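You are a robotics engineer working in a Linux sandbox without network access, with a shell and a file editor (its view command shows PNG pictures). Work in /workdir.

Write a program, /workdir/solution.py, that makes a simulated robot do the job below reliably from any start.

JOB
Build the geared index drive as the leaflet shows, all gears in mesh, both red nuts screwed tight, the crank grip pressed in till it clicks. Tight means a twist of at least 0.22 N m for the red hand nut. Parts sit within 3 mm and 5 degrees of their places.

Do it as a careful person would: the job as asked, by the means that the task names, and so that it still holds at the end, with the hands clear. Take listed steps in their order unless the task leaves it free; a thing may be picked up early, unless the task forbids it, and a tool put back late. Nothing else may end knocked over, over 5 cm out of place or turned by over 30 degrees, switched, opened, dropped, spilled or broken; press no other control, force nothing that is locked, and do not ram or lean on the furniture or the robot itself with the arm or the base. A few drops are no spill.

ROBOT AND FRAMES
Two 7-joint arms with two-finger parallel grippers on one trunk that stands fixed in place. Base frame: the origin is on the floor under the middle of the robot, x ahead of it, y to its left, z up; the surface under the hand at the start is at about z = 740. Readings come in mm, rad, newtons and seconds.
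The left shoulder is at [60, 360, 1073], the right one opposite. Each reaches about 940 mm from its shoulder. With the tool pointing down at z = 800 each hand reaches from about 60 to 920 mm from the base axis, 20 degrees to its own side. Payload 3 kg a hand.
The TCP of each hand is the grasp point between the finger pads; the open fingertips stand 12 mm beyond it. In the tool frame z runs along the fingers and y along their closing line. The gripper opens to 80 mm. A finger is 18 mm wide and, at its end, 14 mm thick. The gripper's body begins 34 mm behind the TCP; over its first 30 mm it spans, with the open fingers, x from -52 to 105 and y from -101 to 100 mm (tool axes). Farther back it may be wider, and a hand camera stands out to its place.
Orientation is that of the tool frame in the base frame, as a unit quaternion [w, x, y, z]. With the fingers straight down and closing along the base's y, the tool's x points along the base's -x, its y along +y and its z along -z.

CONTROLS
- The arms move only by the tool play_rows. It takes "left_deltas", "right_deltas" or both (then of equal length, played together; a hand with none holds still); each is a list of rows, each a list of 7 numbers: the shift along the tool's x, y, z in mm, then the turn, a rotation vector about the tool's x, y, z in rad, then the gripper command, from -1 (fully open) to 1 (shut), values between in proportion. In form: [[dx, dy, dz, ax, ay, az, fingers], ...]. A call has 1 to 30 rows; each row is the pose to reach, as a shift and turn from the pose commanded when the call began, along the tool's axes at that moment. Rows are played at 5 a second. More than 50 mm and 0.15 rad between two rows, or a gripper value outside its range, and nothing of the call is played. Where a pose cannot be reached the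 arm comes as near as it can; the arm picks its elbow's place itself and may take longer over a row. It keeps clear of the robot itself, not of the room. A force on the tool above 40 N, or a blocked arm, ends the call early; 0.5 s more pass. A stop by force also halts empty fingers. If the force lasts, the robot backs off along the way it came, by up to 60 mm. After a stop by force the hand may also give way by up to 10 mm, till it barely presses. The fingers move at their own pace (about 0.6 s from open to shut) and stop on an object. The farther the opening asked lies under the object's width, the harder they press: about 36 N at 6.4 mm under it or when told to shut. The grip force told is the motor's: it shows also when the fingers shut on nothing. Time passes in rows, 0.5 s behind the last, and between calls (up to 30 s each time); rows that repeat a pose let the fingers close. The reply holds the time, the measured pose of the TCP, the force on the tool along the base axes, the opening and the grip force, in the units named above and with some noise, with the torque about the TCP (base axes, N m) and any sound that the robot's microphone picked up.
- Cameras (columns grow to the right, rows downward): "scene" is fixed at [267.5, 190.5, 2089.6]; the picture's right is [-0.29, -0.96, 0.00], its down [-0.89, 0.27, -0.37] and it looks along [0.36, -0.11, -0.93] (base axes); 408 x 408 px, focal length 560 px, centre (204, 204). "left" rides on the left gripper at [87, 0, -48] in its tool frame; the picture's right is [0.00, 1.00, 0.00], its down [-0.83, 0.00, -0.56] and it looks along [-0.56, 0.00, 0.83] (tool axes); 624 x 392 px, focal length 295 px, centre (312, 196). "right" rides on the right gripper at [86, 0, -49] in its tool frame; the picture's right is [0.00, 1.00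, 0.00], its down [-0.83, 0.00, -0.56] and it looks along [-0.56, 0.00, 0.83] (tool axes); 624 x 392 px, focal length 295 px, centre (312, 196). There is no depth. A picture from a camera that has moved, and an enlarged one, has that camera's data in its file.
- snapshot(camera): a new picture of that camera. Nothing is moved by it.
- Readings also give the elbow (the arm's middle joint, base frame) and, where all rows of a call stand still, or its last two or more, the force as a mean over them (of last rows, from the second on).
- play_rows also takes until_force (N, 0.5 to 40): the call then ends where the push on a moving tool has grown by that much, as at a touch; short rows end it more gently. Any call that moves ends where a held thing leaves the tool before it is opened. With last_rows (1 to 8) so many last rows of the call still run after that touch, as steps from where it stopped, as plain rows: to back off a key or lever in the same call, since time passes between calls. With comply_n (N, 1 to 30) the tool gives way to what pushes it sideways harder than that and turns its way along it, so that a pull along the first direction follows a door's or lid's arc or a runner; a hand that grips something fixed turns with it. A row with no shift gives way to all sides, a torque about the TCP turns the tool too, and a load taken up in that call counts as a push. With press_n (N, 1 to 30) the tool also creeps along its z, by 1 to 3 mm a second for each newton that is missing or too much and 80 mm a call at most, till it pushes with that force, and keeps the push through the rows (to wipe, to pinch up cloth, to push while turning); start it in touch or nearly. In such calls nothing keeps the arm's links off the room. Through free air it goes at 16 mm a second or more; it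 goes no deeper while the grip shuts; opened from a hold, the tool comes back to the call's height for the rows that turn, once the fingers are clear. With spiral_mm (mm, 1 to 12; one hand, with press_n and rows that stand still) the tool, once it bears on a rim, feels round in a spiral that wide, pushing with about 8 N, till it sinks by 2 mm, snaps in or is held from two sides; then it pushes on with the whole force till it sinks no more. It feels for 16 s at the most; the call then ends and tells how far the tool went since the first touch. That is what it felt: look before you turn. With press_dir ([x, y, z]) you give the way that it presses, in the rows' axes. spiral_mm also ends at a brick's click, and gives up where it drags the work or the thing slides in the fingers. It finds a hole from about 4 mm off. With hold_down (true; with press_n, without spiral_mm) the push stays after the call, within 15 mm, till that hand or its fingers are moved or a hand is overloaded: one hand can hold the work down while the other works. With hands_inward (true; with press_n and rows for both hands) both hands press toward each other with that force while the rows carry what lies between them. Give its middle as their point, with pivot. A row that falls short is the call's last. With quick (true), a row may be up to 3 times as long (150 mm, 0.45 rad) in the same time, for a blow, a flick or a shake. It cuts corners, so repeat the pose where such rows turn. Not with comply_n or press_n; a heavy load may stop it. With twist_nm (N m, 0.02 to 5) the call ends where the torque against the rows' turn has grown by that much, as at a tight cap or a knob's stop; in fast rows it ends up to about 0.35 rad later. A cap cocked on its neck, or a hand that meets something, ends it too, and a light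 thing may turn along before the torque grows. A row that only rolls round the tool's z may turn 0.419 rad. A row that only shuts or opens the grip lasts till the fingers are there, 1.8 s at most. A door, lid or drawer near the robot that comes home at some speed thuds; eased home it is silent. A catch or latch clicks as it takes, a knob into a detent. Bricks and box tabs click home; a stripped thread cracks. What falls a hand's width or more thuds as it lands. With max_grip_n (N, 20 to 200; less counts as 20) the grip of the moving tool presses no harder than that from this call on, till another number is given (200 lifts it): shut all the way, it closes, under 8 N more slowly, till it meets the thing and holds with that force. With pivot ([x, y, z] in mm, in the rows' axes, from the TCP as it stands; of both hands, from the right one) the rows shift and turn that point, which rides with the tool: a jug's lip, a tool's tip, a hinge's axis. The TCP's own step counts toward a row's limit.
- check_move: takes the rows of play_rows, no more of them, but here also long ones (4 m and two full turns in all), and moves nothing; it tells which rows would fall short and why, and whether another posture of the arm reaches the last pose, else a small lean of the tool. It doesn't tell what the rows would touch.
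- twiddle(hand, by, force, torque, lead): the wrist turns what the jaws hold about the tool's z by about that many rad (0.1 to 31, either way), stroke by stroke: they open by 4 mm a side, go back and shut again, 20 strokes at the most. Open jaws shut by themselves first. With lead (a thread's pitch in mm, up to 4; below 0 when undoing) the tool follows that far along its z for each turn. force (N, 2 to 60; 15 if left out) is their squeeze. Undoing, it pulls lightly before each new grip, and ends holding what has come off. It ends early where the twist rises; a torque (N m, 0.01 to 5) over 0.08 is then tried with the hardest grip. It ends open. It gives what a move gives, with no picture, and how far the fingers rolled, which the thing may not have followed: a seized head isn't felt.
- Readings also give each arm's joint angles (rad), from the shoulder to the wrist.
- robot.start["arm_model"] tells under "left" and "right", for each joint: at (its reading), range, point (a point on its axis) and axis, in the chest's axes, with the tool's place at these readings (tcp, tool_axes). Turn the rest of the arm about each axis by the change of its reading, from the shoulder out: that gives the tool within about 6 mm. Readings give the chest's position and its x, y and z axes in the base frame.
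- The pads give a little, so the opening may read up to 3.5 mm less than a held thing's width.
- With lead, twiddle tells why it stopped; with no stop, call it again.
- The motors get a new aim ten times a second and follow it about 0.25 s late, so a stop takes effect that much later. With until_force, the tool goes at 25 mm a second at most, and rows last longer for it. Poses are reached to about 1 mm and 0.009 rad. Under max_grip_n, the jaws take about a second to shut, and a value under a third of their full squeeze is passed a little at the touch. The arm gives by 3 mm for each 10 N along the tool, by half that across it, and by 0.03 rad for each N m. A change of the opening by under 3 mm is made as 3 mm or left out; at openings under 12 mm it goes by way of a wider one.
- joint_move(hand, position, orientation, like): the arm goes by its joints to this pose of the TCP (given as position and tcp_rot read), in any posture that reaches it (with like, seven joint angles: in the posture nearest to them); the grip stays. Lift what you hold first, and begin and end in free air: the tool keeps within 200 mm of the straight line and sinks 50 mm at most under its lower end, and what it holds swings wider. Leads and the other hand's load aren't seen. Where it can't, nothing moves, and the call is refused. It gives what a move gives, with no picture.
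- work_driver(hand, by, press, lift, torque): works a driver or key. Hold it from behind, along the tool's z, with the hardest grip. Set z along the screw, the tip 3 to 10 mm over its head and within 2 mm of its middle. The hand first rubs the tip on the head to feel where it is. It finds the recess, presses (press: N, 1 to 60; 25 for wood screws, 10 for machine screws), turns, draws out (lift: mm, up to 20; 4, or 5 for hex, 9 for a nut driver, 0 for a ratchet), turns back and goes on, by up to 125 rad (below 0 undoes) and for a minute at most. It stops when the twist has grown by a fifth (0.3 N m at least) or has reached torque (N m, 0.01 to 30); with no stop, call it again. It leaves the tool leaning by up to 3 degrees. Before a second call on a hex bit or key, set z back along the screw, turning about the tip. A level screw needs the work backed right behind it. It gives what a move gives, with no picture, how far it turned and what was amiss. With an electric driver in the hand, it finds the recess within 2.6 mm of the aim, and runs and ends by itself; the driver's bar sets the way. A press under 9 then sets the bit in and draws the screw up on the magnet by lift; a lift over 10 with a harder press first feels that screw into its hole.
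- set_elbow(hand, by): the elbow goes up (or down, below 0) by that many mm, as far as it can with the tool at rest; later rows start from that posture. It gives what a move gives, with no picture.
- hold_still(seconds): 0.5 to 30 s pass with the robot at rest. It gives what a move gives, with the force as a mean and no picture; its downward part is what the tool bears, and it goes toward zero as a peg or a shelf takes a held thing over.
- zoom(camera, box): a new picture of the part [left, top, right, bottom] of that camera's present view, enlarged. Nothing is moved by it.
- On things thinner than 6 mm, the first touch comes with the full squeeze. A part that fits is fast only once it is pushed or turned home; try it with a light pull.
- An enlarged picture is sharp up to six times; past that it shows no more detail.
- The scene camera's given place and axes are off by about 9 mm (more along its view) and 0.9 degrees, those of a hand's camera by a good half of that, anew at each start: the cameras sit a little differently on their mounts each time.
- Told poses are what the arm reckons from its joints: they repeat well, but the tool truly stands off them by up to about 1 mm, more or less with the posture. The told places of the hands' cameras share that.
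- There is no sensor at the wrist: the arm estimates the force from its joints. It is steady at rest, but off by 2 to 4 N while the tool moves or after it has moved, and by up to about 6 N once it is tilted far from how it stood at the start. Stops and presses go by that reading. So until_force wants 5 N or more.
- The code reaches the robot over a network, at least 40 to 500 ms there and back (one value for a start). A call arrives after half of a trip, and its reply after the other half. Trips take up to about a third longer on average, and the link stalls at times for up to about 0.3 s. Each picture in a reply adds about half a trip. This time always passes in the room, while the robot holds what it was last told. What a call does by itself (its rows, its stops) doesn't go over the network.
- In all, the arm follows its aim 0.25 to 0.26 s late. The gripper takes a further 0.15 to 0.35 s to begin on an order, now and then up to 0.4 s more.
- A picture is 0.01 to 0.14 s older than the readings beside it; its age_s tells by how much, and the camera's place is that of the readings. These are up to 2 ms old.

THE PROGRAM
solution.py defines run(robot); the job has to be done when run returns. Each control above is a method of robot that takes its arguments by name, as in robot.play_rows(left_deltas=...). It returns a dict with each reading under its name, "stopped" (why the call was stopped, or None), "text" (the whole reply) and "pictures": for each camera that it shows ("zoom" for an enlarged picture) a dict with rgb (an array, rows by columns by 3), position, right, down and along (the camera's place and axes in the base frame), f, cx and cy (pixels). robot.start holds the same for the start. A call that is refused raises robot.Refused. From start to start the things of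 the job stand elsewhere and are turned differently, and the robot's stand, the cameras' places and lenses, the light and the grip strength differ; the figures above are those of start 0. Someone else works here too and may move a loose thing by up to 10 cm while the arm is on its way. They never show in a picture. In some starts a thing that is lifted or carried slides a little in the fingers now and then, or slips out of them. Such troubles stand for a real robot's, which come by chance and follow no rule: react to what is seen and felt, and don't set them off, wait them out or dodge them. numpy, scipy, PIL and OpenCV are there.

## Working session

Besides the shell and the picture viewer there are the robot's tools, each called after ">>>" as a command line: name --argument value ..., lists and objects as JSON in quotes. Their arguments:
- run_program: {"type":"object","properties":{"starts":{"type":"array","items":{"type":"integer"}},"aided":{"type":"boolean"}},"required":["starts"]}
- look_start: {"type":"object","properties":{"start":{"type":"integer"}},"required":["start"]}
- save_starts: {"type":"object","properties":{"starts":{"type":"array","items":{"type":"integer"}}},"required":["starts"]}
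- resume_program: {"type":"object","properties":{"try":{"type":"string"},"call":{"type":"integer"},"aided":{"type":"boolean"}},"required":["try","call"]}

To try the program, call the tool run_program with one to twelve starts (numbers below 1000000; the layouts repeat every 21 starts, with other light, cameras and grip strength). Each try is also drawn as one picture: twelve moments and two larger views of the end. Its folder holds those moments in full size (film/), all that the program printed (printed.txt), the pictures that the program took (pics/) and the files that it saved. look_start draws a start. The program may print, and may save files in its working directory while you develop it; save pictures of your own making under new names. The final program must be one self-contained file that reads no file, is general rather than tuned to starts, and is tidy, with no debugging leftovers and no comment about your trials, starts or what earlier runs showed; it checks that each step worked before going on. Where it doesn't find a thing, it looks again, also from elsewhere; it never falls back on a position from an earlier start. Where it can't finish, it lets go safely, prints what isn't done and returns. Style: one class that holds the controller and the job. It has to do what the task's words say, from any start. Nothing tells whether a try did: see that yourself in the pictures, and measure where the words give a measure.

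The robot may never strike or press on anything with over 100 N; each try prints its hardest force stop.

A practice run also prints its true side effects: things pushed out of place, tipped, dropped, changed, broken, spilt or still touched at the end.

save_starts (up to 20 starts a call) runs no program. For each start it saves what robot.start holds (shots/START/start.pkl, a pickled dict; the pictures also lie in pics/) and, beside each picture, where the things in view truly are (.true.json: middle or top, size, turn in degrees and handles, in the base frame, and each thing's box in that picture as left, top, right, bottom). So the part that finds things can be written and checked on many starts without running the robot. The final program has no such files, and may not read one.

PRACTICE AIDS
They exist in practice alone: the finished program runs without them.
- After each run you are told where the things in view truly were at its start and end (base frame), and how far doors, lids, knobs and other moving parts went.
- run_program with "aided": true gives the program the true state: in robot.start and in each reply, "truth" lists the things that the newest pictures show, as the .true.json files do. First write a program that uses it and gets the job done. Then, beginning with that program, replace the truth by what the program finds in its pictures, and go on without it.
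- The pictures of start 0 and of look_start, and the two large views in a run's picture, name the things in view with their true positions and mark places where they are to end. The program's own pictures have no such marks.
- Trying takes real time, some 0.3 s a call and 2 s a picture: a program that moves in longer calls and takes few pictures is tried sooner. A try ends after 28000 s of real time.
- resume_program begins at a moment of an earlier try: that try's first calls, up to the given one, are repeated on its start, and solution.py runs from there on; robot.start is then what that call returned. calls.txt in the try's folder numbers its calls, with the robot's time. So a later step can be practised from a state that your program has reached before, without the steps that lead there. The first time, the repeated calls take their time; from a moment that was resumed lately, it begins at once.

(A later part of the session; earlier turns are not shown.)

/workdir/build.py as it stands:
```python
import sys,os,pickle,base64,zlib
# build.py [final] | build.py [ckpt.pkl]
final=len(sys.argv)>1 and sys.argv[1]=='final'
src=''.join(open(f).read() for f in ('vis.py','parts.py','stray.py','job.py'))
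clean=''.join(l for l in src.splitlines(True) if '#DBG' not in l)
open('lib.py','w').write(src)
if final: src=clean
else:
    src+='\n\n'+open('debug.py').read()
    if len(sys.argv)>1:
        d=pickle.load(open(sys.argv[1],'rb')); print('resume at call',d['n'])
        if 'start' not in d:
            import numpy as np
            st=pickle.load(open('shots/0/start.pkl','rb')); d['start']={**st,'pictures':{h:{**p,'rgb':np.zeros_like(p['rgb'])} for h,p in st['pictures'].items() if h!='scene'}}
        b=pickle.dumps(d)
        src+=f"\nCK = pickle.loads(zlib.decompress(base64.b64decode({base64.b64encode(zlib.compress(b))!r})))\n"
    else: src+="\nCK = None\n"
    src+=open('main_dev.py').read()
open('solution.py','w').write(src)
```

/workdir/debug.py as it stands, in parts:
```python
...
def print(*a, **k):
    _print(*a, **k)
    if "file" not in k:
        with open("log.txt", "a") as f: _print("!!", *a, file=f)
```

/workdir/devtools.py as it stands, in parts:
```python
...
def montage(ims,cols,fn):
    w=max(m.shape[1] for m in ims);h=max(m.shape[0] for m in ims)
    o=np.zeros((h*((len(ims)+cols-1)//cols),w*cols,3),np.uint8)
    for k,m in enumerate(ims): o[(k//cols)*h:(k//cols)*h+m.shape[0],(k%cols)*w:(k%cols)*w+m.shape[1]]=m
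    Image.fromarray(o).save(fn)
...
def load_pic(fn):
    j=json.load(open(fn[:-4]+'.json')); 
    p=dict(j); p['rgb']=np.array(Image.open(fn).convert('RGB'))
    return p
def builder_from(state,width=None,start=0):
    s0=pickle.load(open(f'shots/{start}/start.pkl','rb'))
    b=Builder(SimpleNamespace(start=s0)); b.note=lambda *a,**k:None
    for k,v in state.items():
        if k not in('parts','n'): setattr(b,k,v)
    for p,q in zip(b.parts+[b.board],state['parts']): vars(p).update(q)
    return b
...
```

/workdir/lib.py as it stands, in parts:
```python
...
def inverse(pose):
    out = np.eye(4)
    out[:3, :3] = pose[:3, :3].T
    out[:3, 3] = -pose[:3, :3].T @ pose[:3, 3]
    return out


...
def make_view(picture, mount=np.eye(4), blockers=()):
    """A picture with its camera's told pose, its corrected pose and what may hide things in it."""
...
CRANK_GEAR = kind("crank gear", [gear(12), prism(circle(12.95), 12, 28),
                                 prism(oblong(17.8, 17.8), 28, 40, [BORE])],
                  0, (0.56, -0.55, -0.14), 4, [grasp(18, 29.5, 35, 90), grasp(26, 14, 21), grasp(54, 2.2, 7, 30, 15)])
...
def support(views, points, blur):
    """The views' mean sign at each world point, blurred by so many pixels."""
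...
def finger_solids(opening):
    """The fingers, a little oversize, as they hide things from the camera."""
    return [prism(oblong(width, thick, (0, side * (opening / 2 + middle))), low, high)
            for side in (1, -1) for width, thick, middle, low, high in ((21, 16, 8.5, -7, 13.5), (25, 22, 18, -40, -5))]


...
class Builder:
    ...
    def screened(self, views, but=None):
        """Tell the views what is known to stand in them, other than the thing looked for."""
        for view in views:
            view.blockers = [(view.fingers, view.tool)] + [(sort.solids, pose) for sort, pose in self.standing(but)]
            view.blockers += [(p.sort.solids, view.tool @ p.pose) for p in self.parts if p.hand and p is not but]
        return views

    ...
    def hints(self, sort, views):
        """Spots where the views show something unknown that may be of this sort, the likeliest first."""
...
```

View /tmp/m.png

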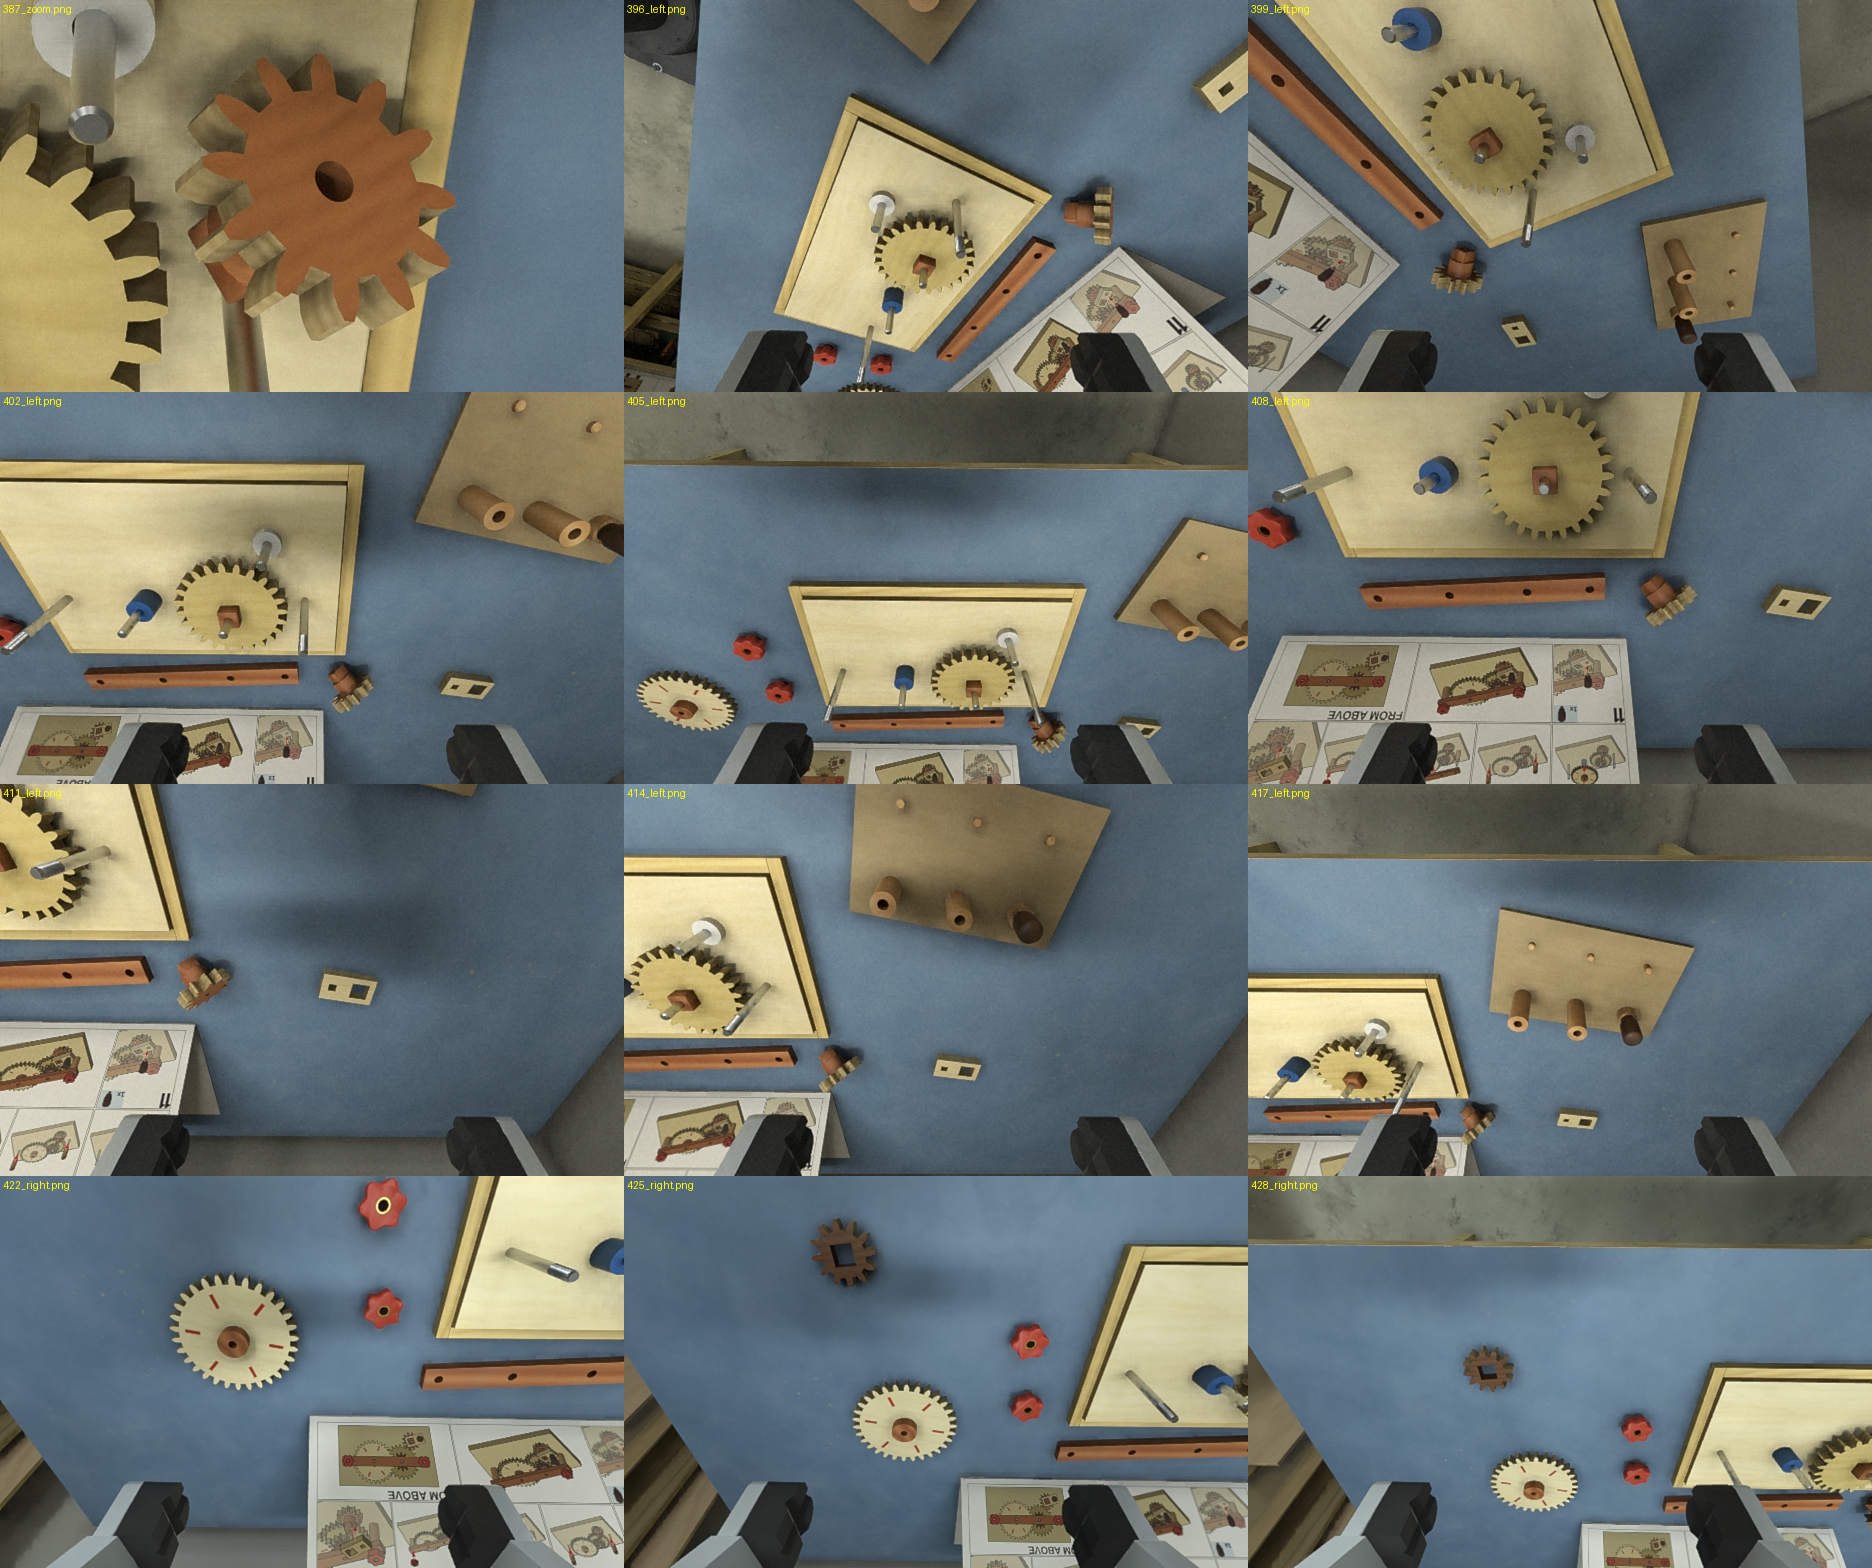

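```bash
cd /workdir && cat > t35.py <<'EOF'
from devtools import *
import glob
d=pickle.load(open('runs/025_start65/tr0378.pkl','rb')); d.pop('start'); b=builder_from(d)
vs=[]
for n in ('396_left','399_left','402_left','408_left','411_left','414_left'):
    v=make_view(load_pic(f'runs/025_start65/pics/{n}.png'),b.mount['left']); v.tool=v.told@inverse(b.lens['left']); v.fingers=finger_solids(80); vs.append(v)
b.screened(vs)
print(b.leaflet[::24,:2].round().tolist())
print(b.hints(CRANK_GEAR,vs[:3]))
print(b.hints(CRANK_GEAR,vs[3:]))
print(support(vs,np.array([[872,230,760.]]),12),support(vs,np.array([[872,230,760.]]),4))
montage([np.dstack([((v.signs+1)*127).astype(np.uint8)]*3) for v in vs],3,'/tmp/m.png')
EOF
python3 t35.py
```

```text
[[1162.0, 249.0], [1102.0, 239.0], [1035.0, 229.0], [995.0, 219.0], [959.0, 209.0], [955.0, 199.0], [955.0, 189.0], [955.0, 179.0], [955.0, 169.0], [955.0, 159.0], [955.0, 149.0], [955.0, 139.0], [953.0, 129.0], [953.0, 119.0], [953.0, 109.0], [952.0, 99.0], [952.0, 89.0], [952.0, 79.0], [952.0, 69.0], [952.0, 59.0], [952.0, 49.0], [952.0, 39.0], [952.0, 29.0], [952.0, 19.0], [952.0, 9.0], [952.0, -1.0], [952.0, -11.0], [952.0, -21.0], [952.0, -31.0], [952.0, -41.0], [952.0, -51.0], [952.0, -61.0], [952.0, -71.0], [952.0, -81.0], [952.0, -91.0], [952.0, -101.0], [952.0, -111.0], [952.0, -121.0], [952.0, -131.0], [952.0, -141.0], [952.0, -151.0], [952.0, -161.0], [952.0, -171.0], [952.0, -181.0], [952.0, -191.0], [952.0, -201.0], [952.0, -211.0], [965.0, -221.0]]
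[]
[]
[-0.11] [0.71]
```

View /tmp/m.png

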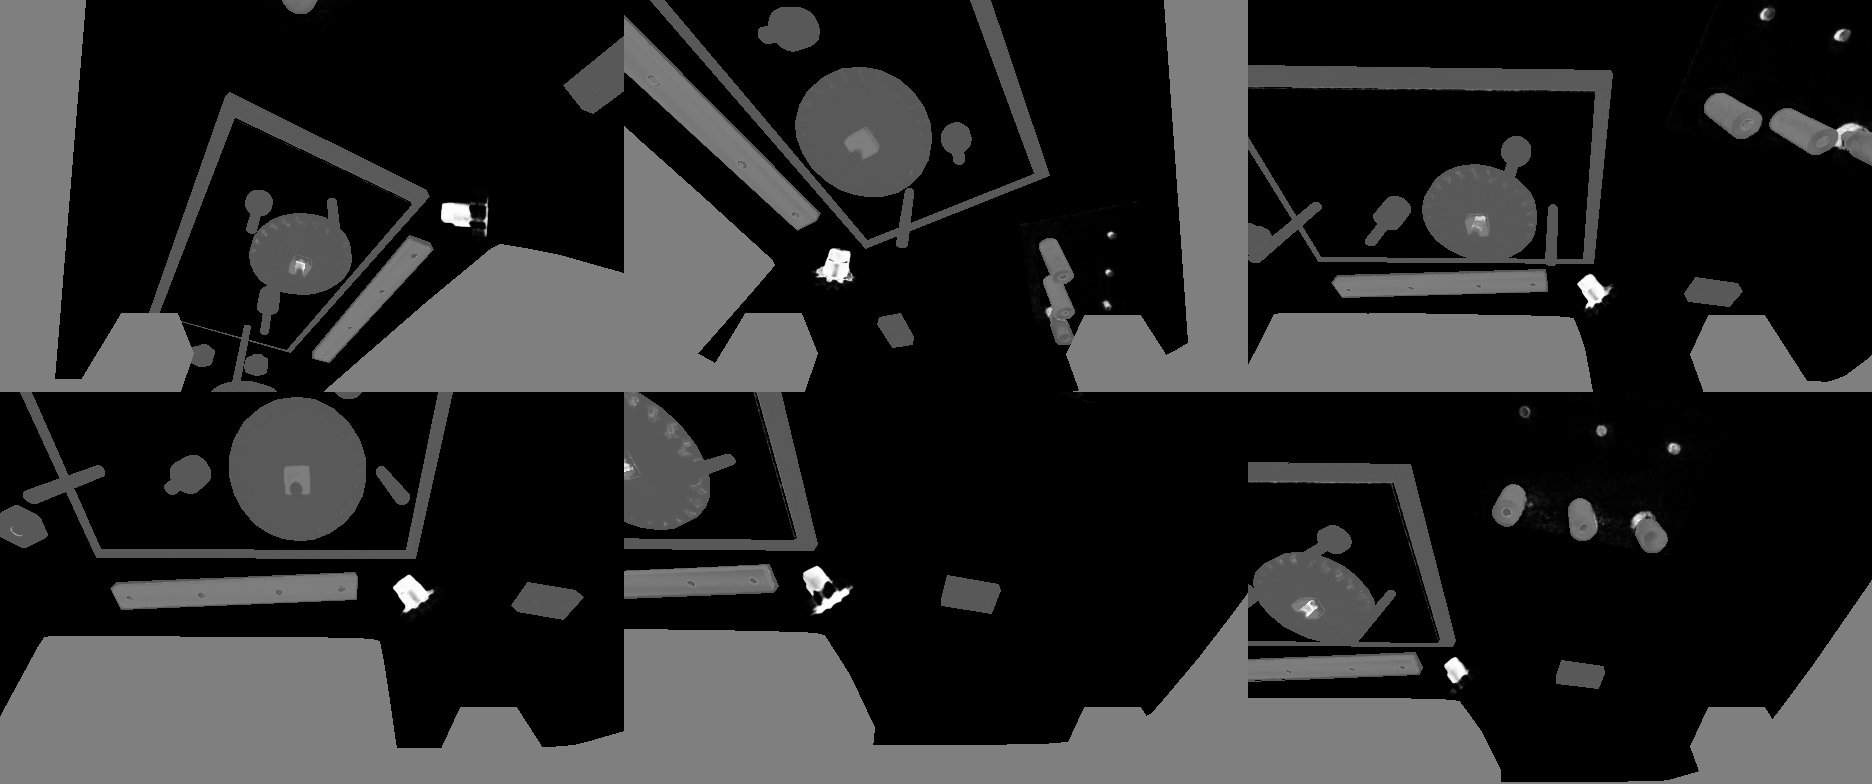

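```bash
cd /workdir && wc -l vis.py parts.py stray.py job.py build.py debug.py && cat t35.py
```

```text
   283 vis.py
   227 parts.py
   170 stray.py
  1325 job.py
    19 build.py
    72 debug.py
  2096 total
from devtools import *
import glob
d=pickle.load(open('runs/025_start65/tr0378.pkl','rb')); d.pop('start'); b=builder_from(d)
vs=[]
for n in ('396_left','399_left','402_left','408_left','411_left','414_left'):
    v=make_view(load_pic(f'runs/025_start65/pics/{n}.png'),b.mount['left']); v.tool=v.told@inverse(b.lens['left']); v.fingers=finger_solids(80); vs.append(v)
b.screened(vs)
print(b.leaflet[::24,:2].round().tolist())
print(b.hints(CRANK_GEAR,vs[:3]))
print(b.hints(CRANK_GEAR,vs[3:]))
print(support(vs,np.array([[872,230,760.]]),12),support(vs,np.array([[872,230,760.]]),4))
montage([np.dstack([((v.signs+1)*127).astype(np.uint8)]*3) for v in vs],3,'/tmp/m.png')
```

```bash
cd /workdir && cat stray.py
```

```text
# ---------------------------------------------------------------- finding things that have fallen

def fill_hull(canvas, view, points, value):
    points = points[apply(inverse(view.pose), points)[:, 2] > 15]
    if len(points) > 2:
        cv2.fillConvexPoly(canvas, cv2.convexHull(np.int32(project(view, points).round())), value)


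def corners_of(solid):
    return np.vstack([np.c_[solid.outline, np.full(len(solid.outline), z)] for z in (solid.low, solid.high)])


def signs_of(view, sort, top, leaflet):
    """Per pixel, from -1 to 1, how much it is like this sort and unlike the known things; 0 where there's no telling.

    top and leaflet are points that outline the bench top and the leaflet.
    """
    owner, plain = np.zeros(view.size[::-1], np.uint8), [1]
    fill_hull(owner, view, top, 1)
    fill_hull(owner, view, leaflet, 0)
    solids = [(solid, pose) for solids, pose in view.blockers for solid in solids]
    for i, (solid, pose) in enumerate(sorted(solids, key=lambda s: apply(s[1], (0, 0, s[0].high))[2]), 2):
        fill_hull(owner, view, apply(pose, corners_of(solid)), 0 if any(solid is finger for finger in view.fingers) else i)
        plain += [i] * (solid is BASE.solids[1] or solid is BOARD.face)
    colours, unlike = bench_tones(view), np.zeros(owner.shape)
    for i in np.unique(owner):
        unlike[owner == i] = norm((colours[owner == i] - np.median(colours[owner == i], axis=0)) / [0.05, 0.07, 0.4])
    square, plain = np.ones((7, 7), np.uint8), np.isin(owner, plain)
    inner = plain & (cv2.erode(owner, square) == cv2.dilate(owner, square))
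    edges = cv2.morphologyEx(norm(edge_field(view.image)) * inner, cv2.MORPH_CLOSE, np.ones((15, 15), np.uint8))
    like = np.exp(-0.5 * (((colours - sort.colour + [0, 0, 0.25]) / [0.16, 0.2, 0.7]) ** 4).sum(-1))
    odd = np.where(plain, np.maximum(unlike - 1, 2 * edges - 0.6), unlike / 3 - 1).clip(0, 1)
    signs = np.where(plain, 2 * like * odd - 1, like * (0.3 + odd) - 0.3)
    return np.float32(signs * (owner > 0))


def support(views, points, blur):
    """The views' mean sign at each world point, blurred by so many pixels."""
    total = 0
    for view in views:
        signs = np.pad(cv2.GaussianBlur(view.signs, (0, 0), blur), 1)
        pixels = (project(view, points) + 1.5).clip(0, view.size + 1).astype(int)
        total = total + signs[pixels[..., 1], pixels[..., 0]]
    return total / len(views)


def likely_spots(views, sort, top, count):
    """Places over the bench top where the views show something of this sort, the likeliest first."""
    low, high = top.min(0), top.max(0) + [0, 0, 100]
    grid = np.stack(np.meshgrid(*(np.arange(a + 5, b, 5) for a, b in zip(low, high))), -1).reshape(-1, 3)
    merit = support(views, grid, np.clip(sort.radius / 2.5, 4, 12)) - (grid[:, 2] - low[2]) / 600
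    spots = []
    while len(spots) < count and merit.max() > 0.15 / len(views):
        near = (norm(grid - grid[merit.argmax()]) < 1.5 * sort.extent) & (merit > 0.7 * merit.max())
        spots.append(grid[near].mean(0) if sort.name in BROAD else grid[merit.argmax()])
        merit[norm(grid[:, :2] - spots[-1][:2]) < min(sort.radius, 40) + 10] = -9
    return spots


def patch_of(view, spot, radius, cell):
    """The part of a view round a spot at cell mm a pixel, with edge directions and signs as its layers."""
    scale = cell * view.f / norm(spot - view.pose[:3, 3])
    half = int(radius / cell)
    steps = np.arange(-half, half + 1) * scale
    middle = project(view, spot)
    pixels = np.dstack(np.meshgrid(middle[0] + steps, middle[1] + steps))
    inside = np.all((pixels > 1) & (pixels < view.size - 2), axis=-1)
    image, signs = (sample(cv2.GaussianBlur(layer, (0, 0), 0.4 * scale), pixels) for layer in (view.image, view.signs))
    layers = cv2.GaussianBlur(np.float32(np.dstack([edge_field(image), signs]) * inside[..., None]), (0, 0), 1.0)
    return SimpleNamespace(pose=view.pose, f=view.f / scale, centre=(view.centre - middle) / scale + half,
                           size=np.array([2 * half + 1] * 2), blockers=[], layers=layers, cell=cell)


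def match(patch, sort, pose, shifts):
    """How well the thing's edges and silhouette suit the patch, for each shift of the pose."""
    _, pixels, normals, _ = visible_edges(patch, sort.solids, pose, 1.5)
    if len(pixels) < 8:
        return np.zeros(len(shifts))
    pattern, cover = np.zeros(patch.layers.shape, np.float32), np.zeros(patch.size, np.uint8)
    for solid in sort.solids:
        fill_hull(cover, patch, apply(pose, corners_of(solid)), 1)
    columns, rows = np.rint(pixels).astype(int).T
    doubled = (normals @ [1, 1j]) ** 2 / (len(pixels) + 10)
    np.add.at(pattern, (rows, columns), np.c_[doubled.real, doubled.imag, np.zeros(len(pixels))])
    pattern[..., 2] = cover * 0.4 * patch.cell ** 2 / (sort.radius * (sort.radius + 1.5 * sort.height))
    left, top, width, height = cv2.boundingRect(np.uint8(pattern.any(2)))
    scores = np.pad(cv2.matchTemplate(patch.layers, pattern[top:top + height, left:left + width], cv2.TM_CCORR), 1)
    middle = apply(pose, sort.middle)
    moved = project(patch, middle + shifts) - project(patch, middle) + [left + 1, top + 1]
    return sample(scores, moved[None])[0]


def tumbled_poses(views, sort, spot, level, count):
    """Poses of any attitude near a spot that suit the views, by a random search that narrows."""
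    chance = np.random.default_rng(0)
    levers = np.array([norm(np.cross(sort.cloud - sort.middle, axis)).max() for axis in np.eye(3)])
    turns = Rotation.random(400, random_state=0).as_rotvec()
    rounds = [(400, 1, 10 + sort.extent / 2, 2.0), (40, 6, 6, 1.4), (20, 6, 3, 1.0)]
    if sort.name in BROAD:
        turns = np.vstack([turns, [(0, 0, yaw) for yaw in np.arange(0, sort.pitch, 0.05)]])
        rounds[:1] = (500, 1, 36, 4.0), (30, 6, 16, 3.0), (25, 6, 10, 2.0)
    found = [(0, frame(spot, turn) @ frame(-sort.middle)) for turn in turns]
    for keep, copies, width, cell in rounds:
        patches = [patch_of(view, spot, min(2.5 * sort.extent + 20, sort.extent + 90), cell) for view in views]
        shifts = np.array(list(product(np.arange(-width, width + 0.1, max(cell, width / 8)), repeat=3)))
        seeds, found = distinct(sort, found, keep, 2 * cell * (copies > 1)), []
        for pose, copy in product(seeds, range(copies)):
            pose = pose @ frame(sort.middle, chance.normal(0, 2 * cell / levers * (copy > 0))) @ frame(-sort.middle)
            sunk = level - 3 - apply(pose, sort.cloud)[:, 2].min() - shifts[:, 2]
            merit = np.mean([match(patch, sort, pose, shifts) for patch in patches], axis=0) - sunk.clip(0, None) / 30
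            found.append((merit.max(), frame(shifts[merit.argmax()]) @ pose))
    return distinct(sort, found, count, 3)


def distinct(sort, found, count, apart):
    """The best poses of (merit, pose) pairs that differ from each other by so many mm."""
    poses = []
    for _, pose in sorted(found, key=lambda f: -f[0]):
        pose = right_way_up(sort, pose)
        if len(poses) < count and (not apart or all(unlikeness(sort, pose, other) > apart for other in poses)):
            poses.append(pose)
    return poses


def flipped(sort, pose):
    """The thing turned over, with its main body staying where it is."""
    return pose @ frame((0, 0, sort.face.low + sort.face.high), (np.pi, 0, 0))


def right_way_up(sort, pose):
    """A thing whose two faces are alike never lies upside down."""
    return flipped(sort, pose) if sort.name in TWO_FACED and pose[2, 2] < 0 else pose


def unlikeness(sort, one, other):
    """How far apart two poses are in mm, apart from a turn about the thing's own axis if that hardly shows."""
    ends = [(0, 0, sort.middle[2] + z) for z in (-sort.radius, sort.radius)]
    ends += [(sort.radius, 0, 0)] * (sort.folds == 1)
    return norm(apply(one, ends) - apply(other, ends)).max()


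def hub_evidence(views, sort, pose):
    """How many more of the edges of a gear's hub and marks show than would by chance."""
    total = 0.0
    for view in views:
        points, pixels, normals, _ = visible_edges(view, sort.solids, pose, 1.5)
        hub = norm(points[:, :2]) < sort.radius - 12
        if hub.any():
            offsets, weight = nearest_edges(view, pixels[hub], normals[hub], 3)
            total += np.sum((np.abs(offsets) < 1) * np.minimum(1, 2 * weight) - 0.35)
    return total


def find_tumbled(views, sort, spot, level):
    """The pose near a spot, of any attitude, that suits the views best, and the share of its edges that show."""
    spread = 4, 4, 4, *[min(0.2, 5 / sort.radius)] * 3
    fits = [fit_pose(views, sort, pose, spread, (3, 2, 1.5)) for pose in tumbled_poses(views, sort, spot, level, 8)]
    fits = [fit_any_turn(views, sort, pose, spread, (2, 1.5, 1)) for pose, _ in sorted(fits, key=lambda f: -f[1])[:3]]
    pose, share = max(fits, key=lambda fit: fit[1])
    if sort is NUT:
        other = fit_any_turn(views, sort, flipped(sort, pose), spread, (2, 1.5, 1))
        pose, share = other if other[1] > share else (pose, share)
    elif sort.name in BIG_GEARS:
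        turns = np.arange(0, 2 * np.pi / sort.folds - 0.01, sort.pitch)
        poses = [side @ flat(0, 0, 0, turn) for side in (pose, flipped(sort, pose)) for turn in turns]
        pose = max(poses, key=lambda pose: hub_evidence(views, sort, pose))
        pose, share = fit_pose(views, sort, pose, spread, (2, 1.5, 1))
    return right_way_up(sort, pose), share
```

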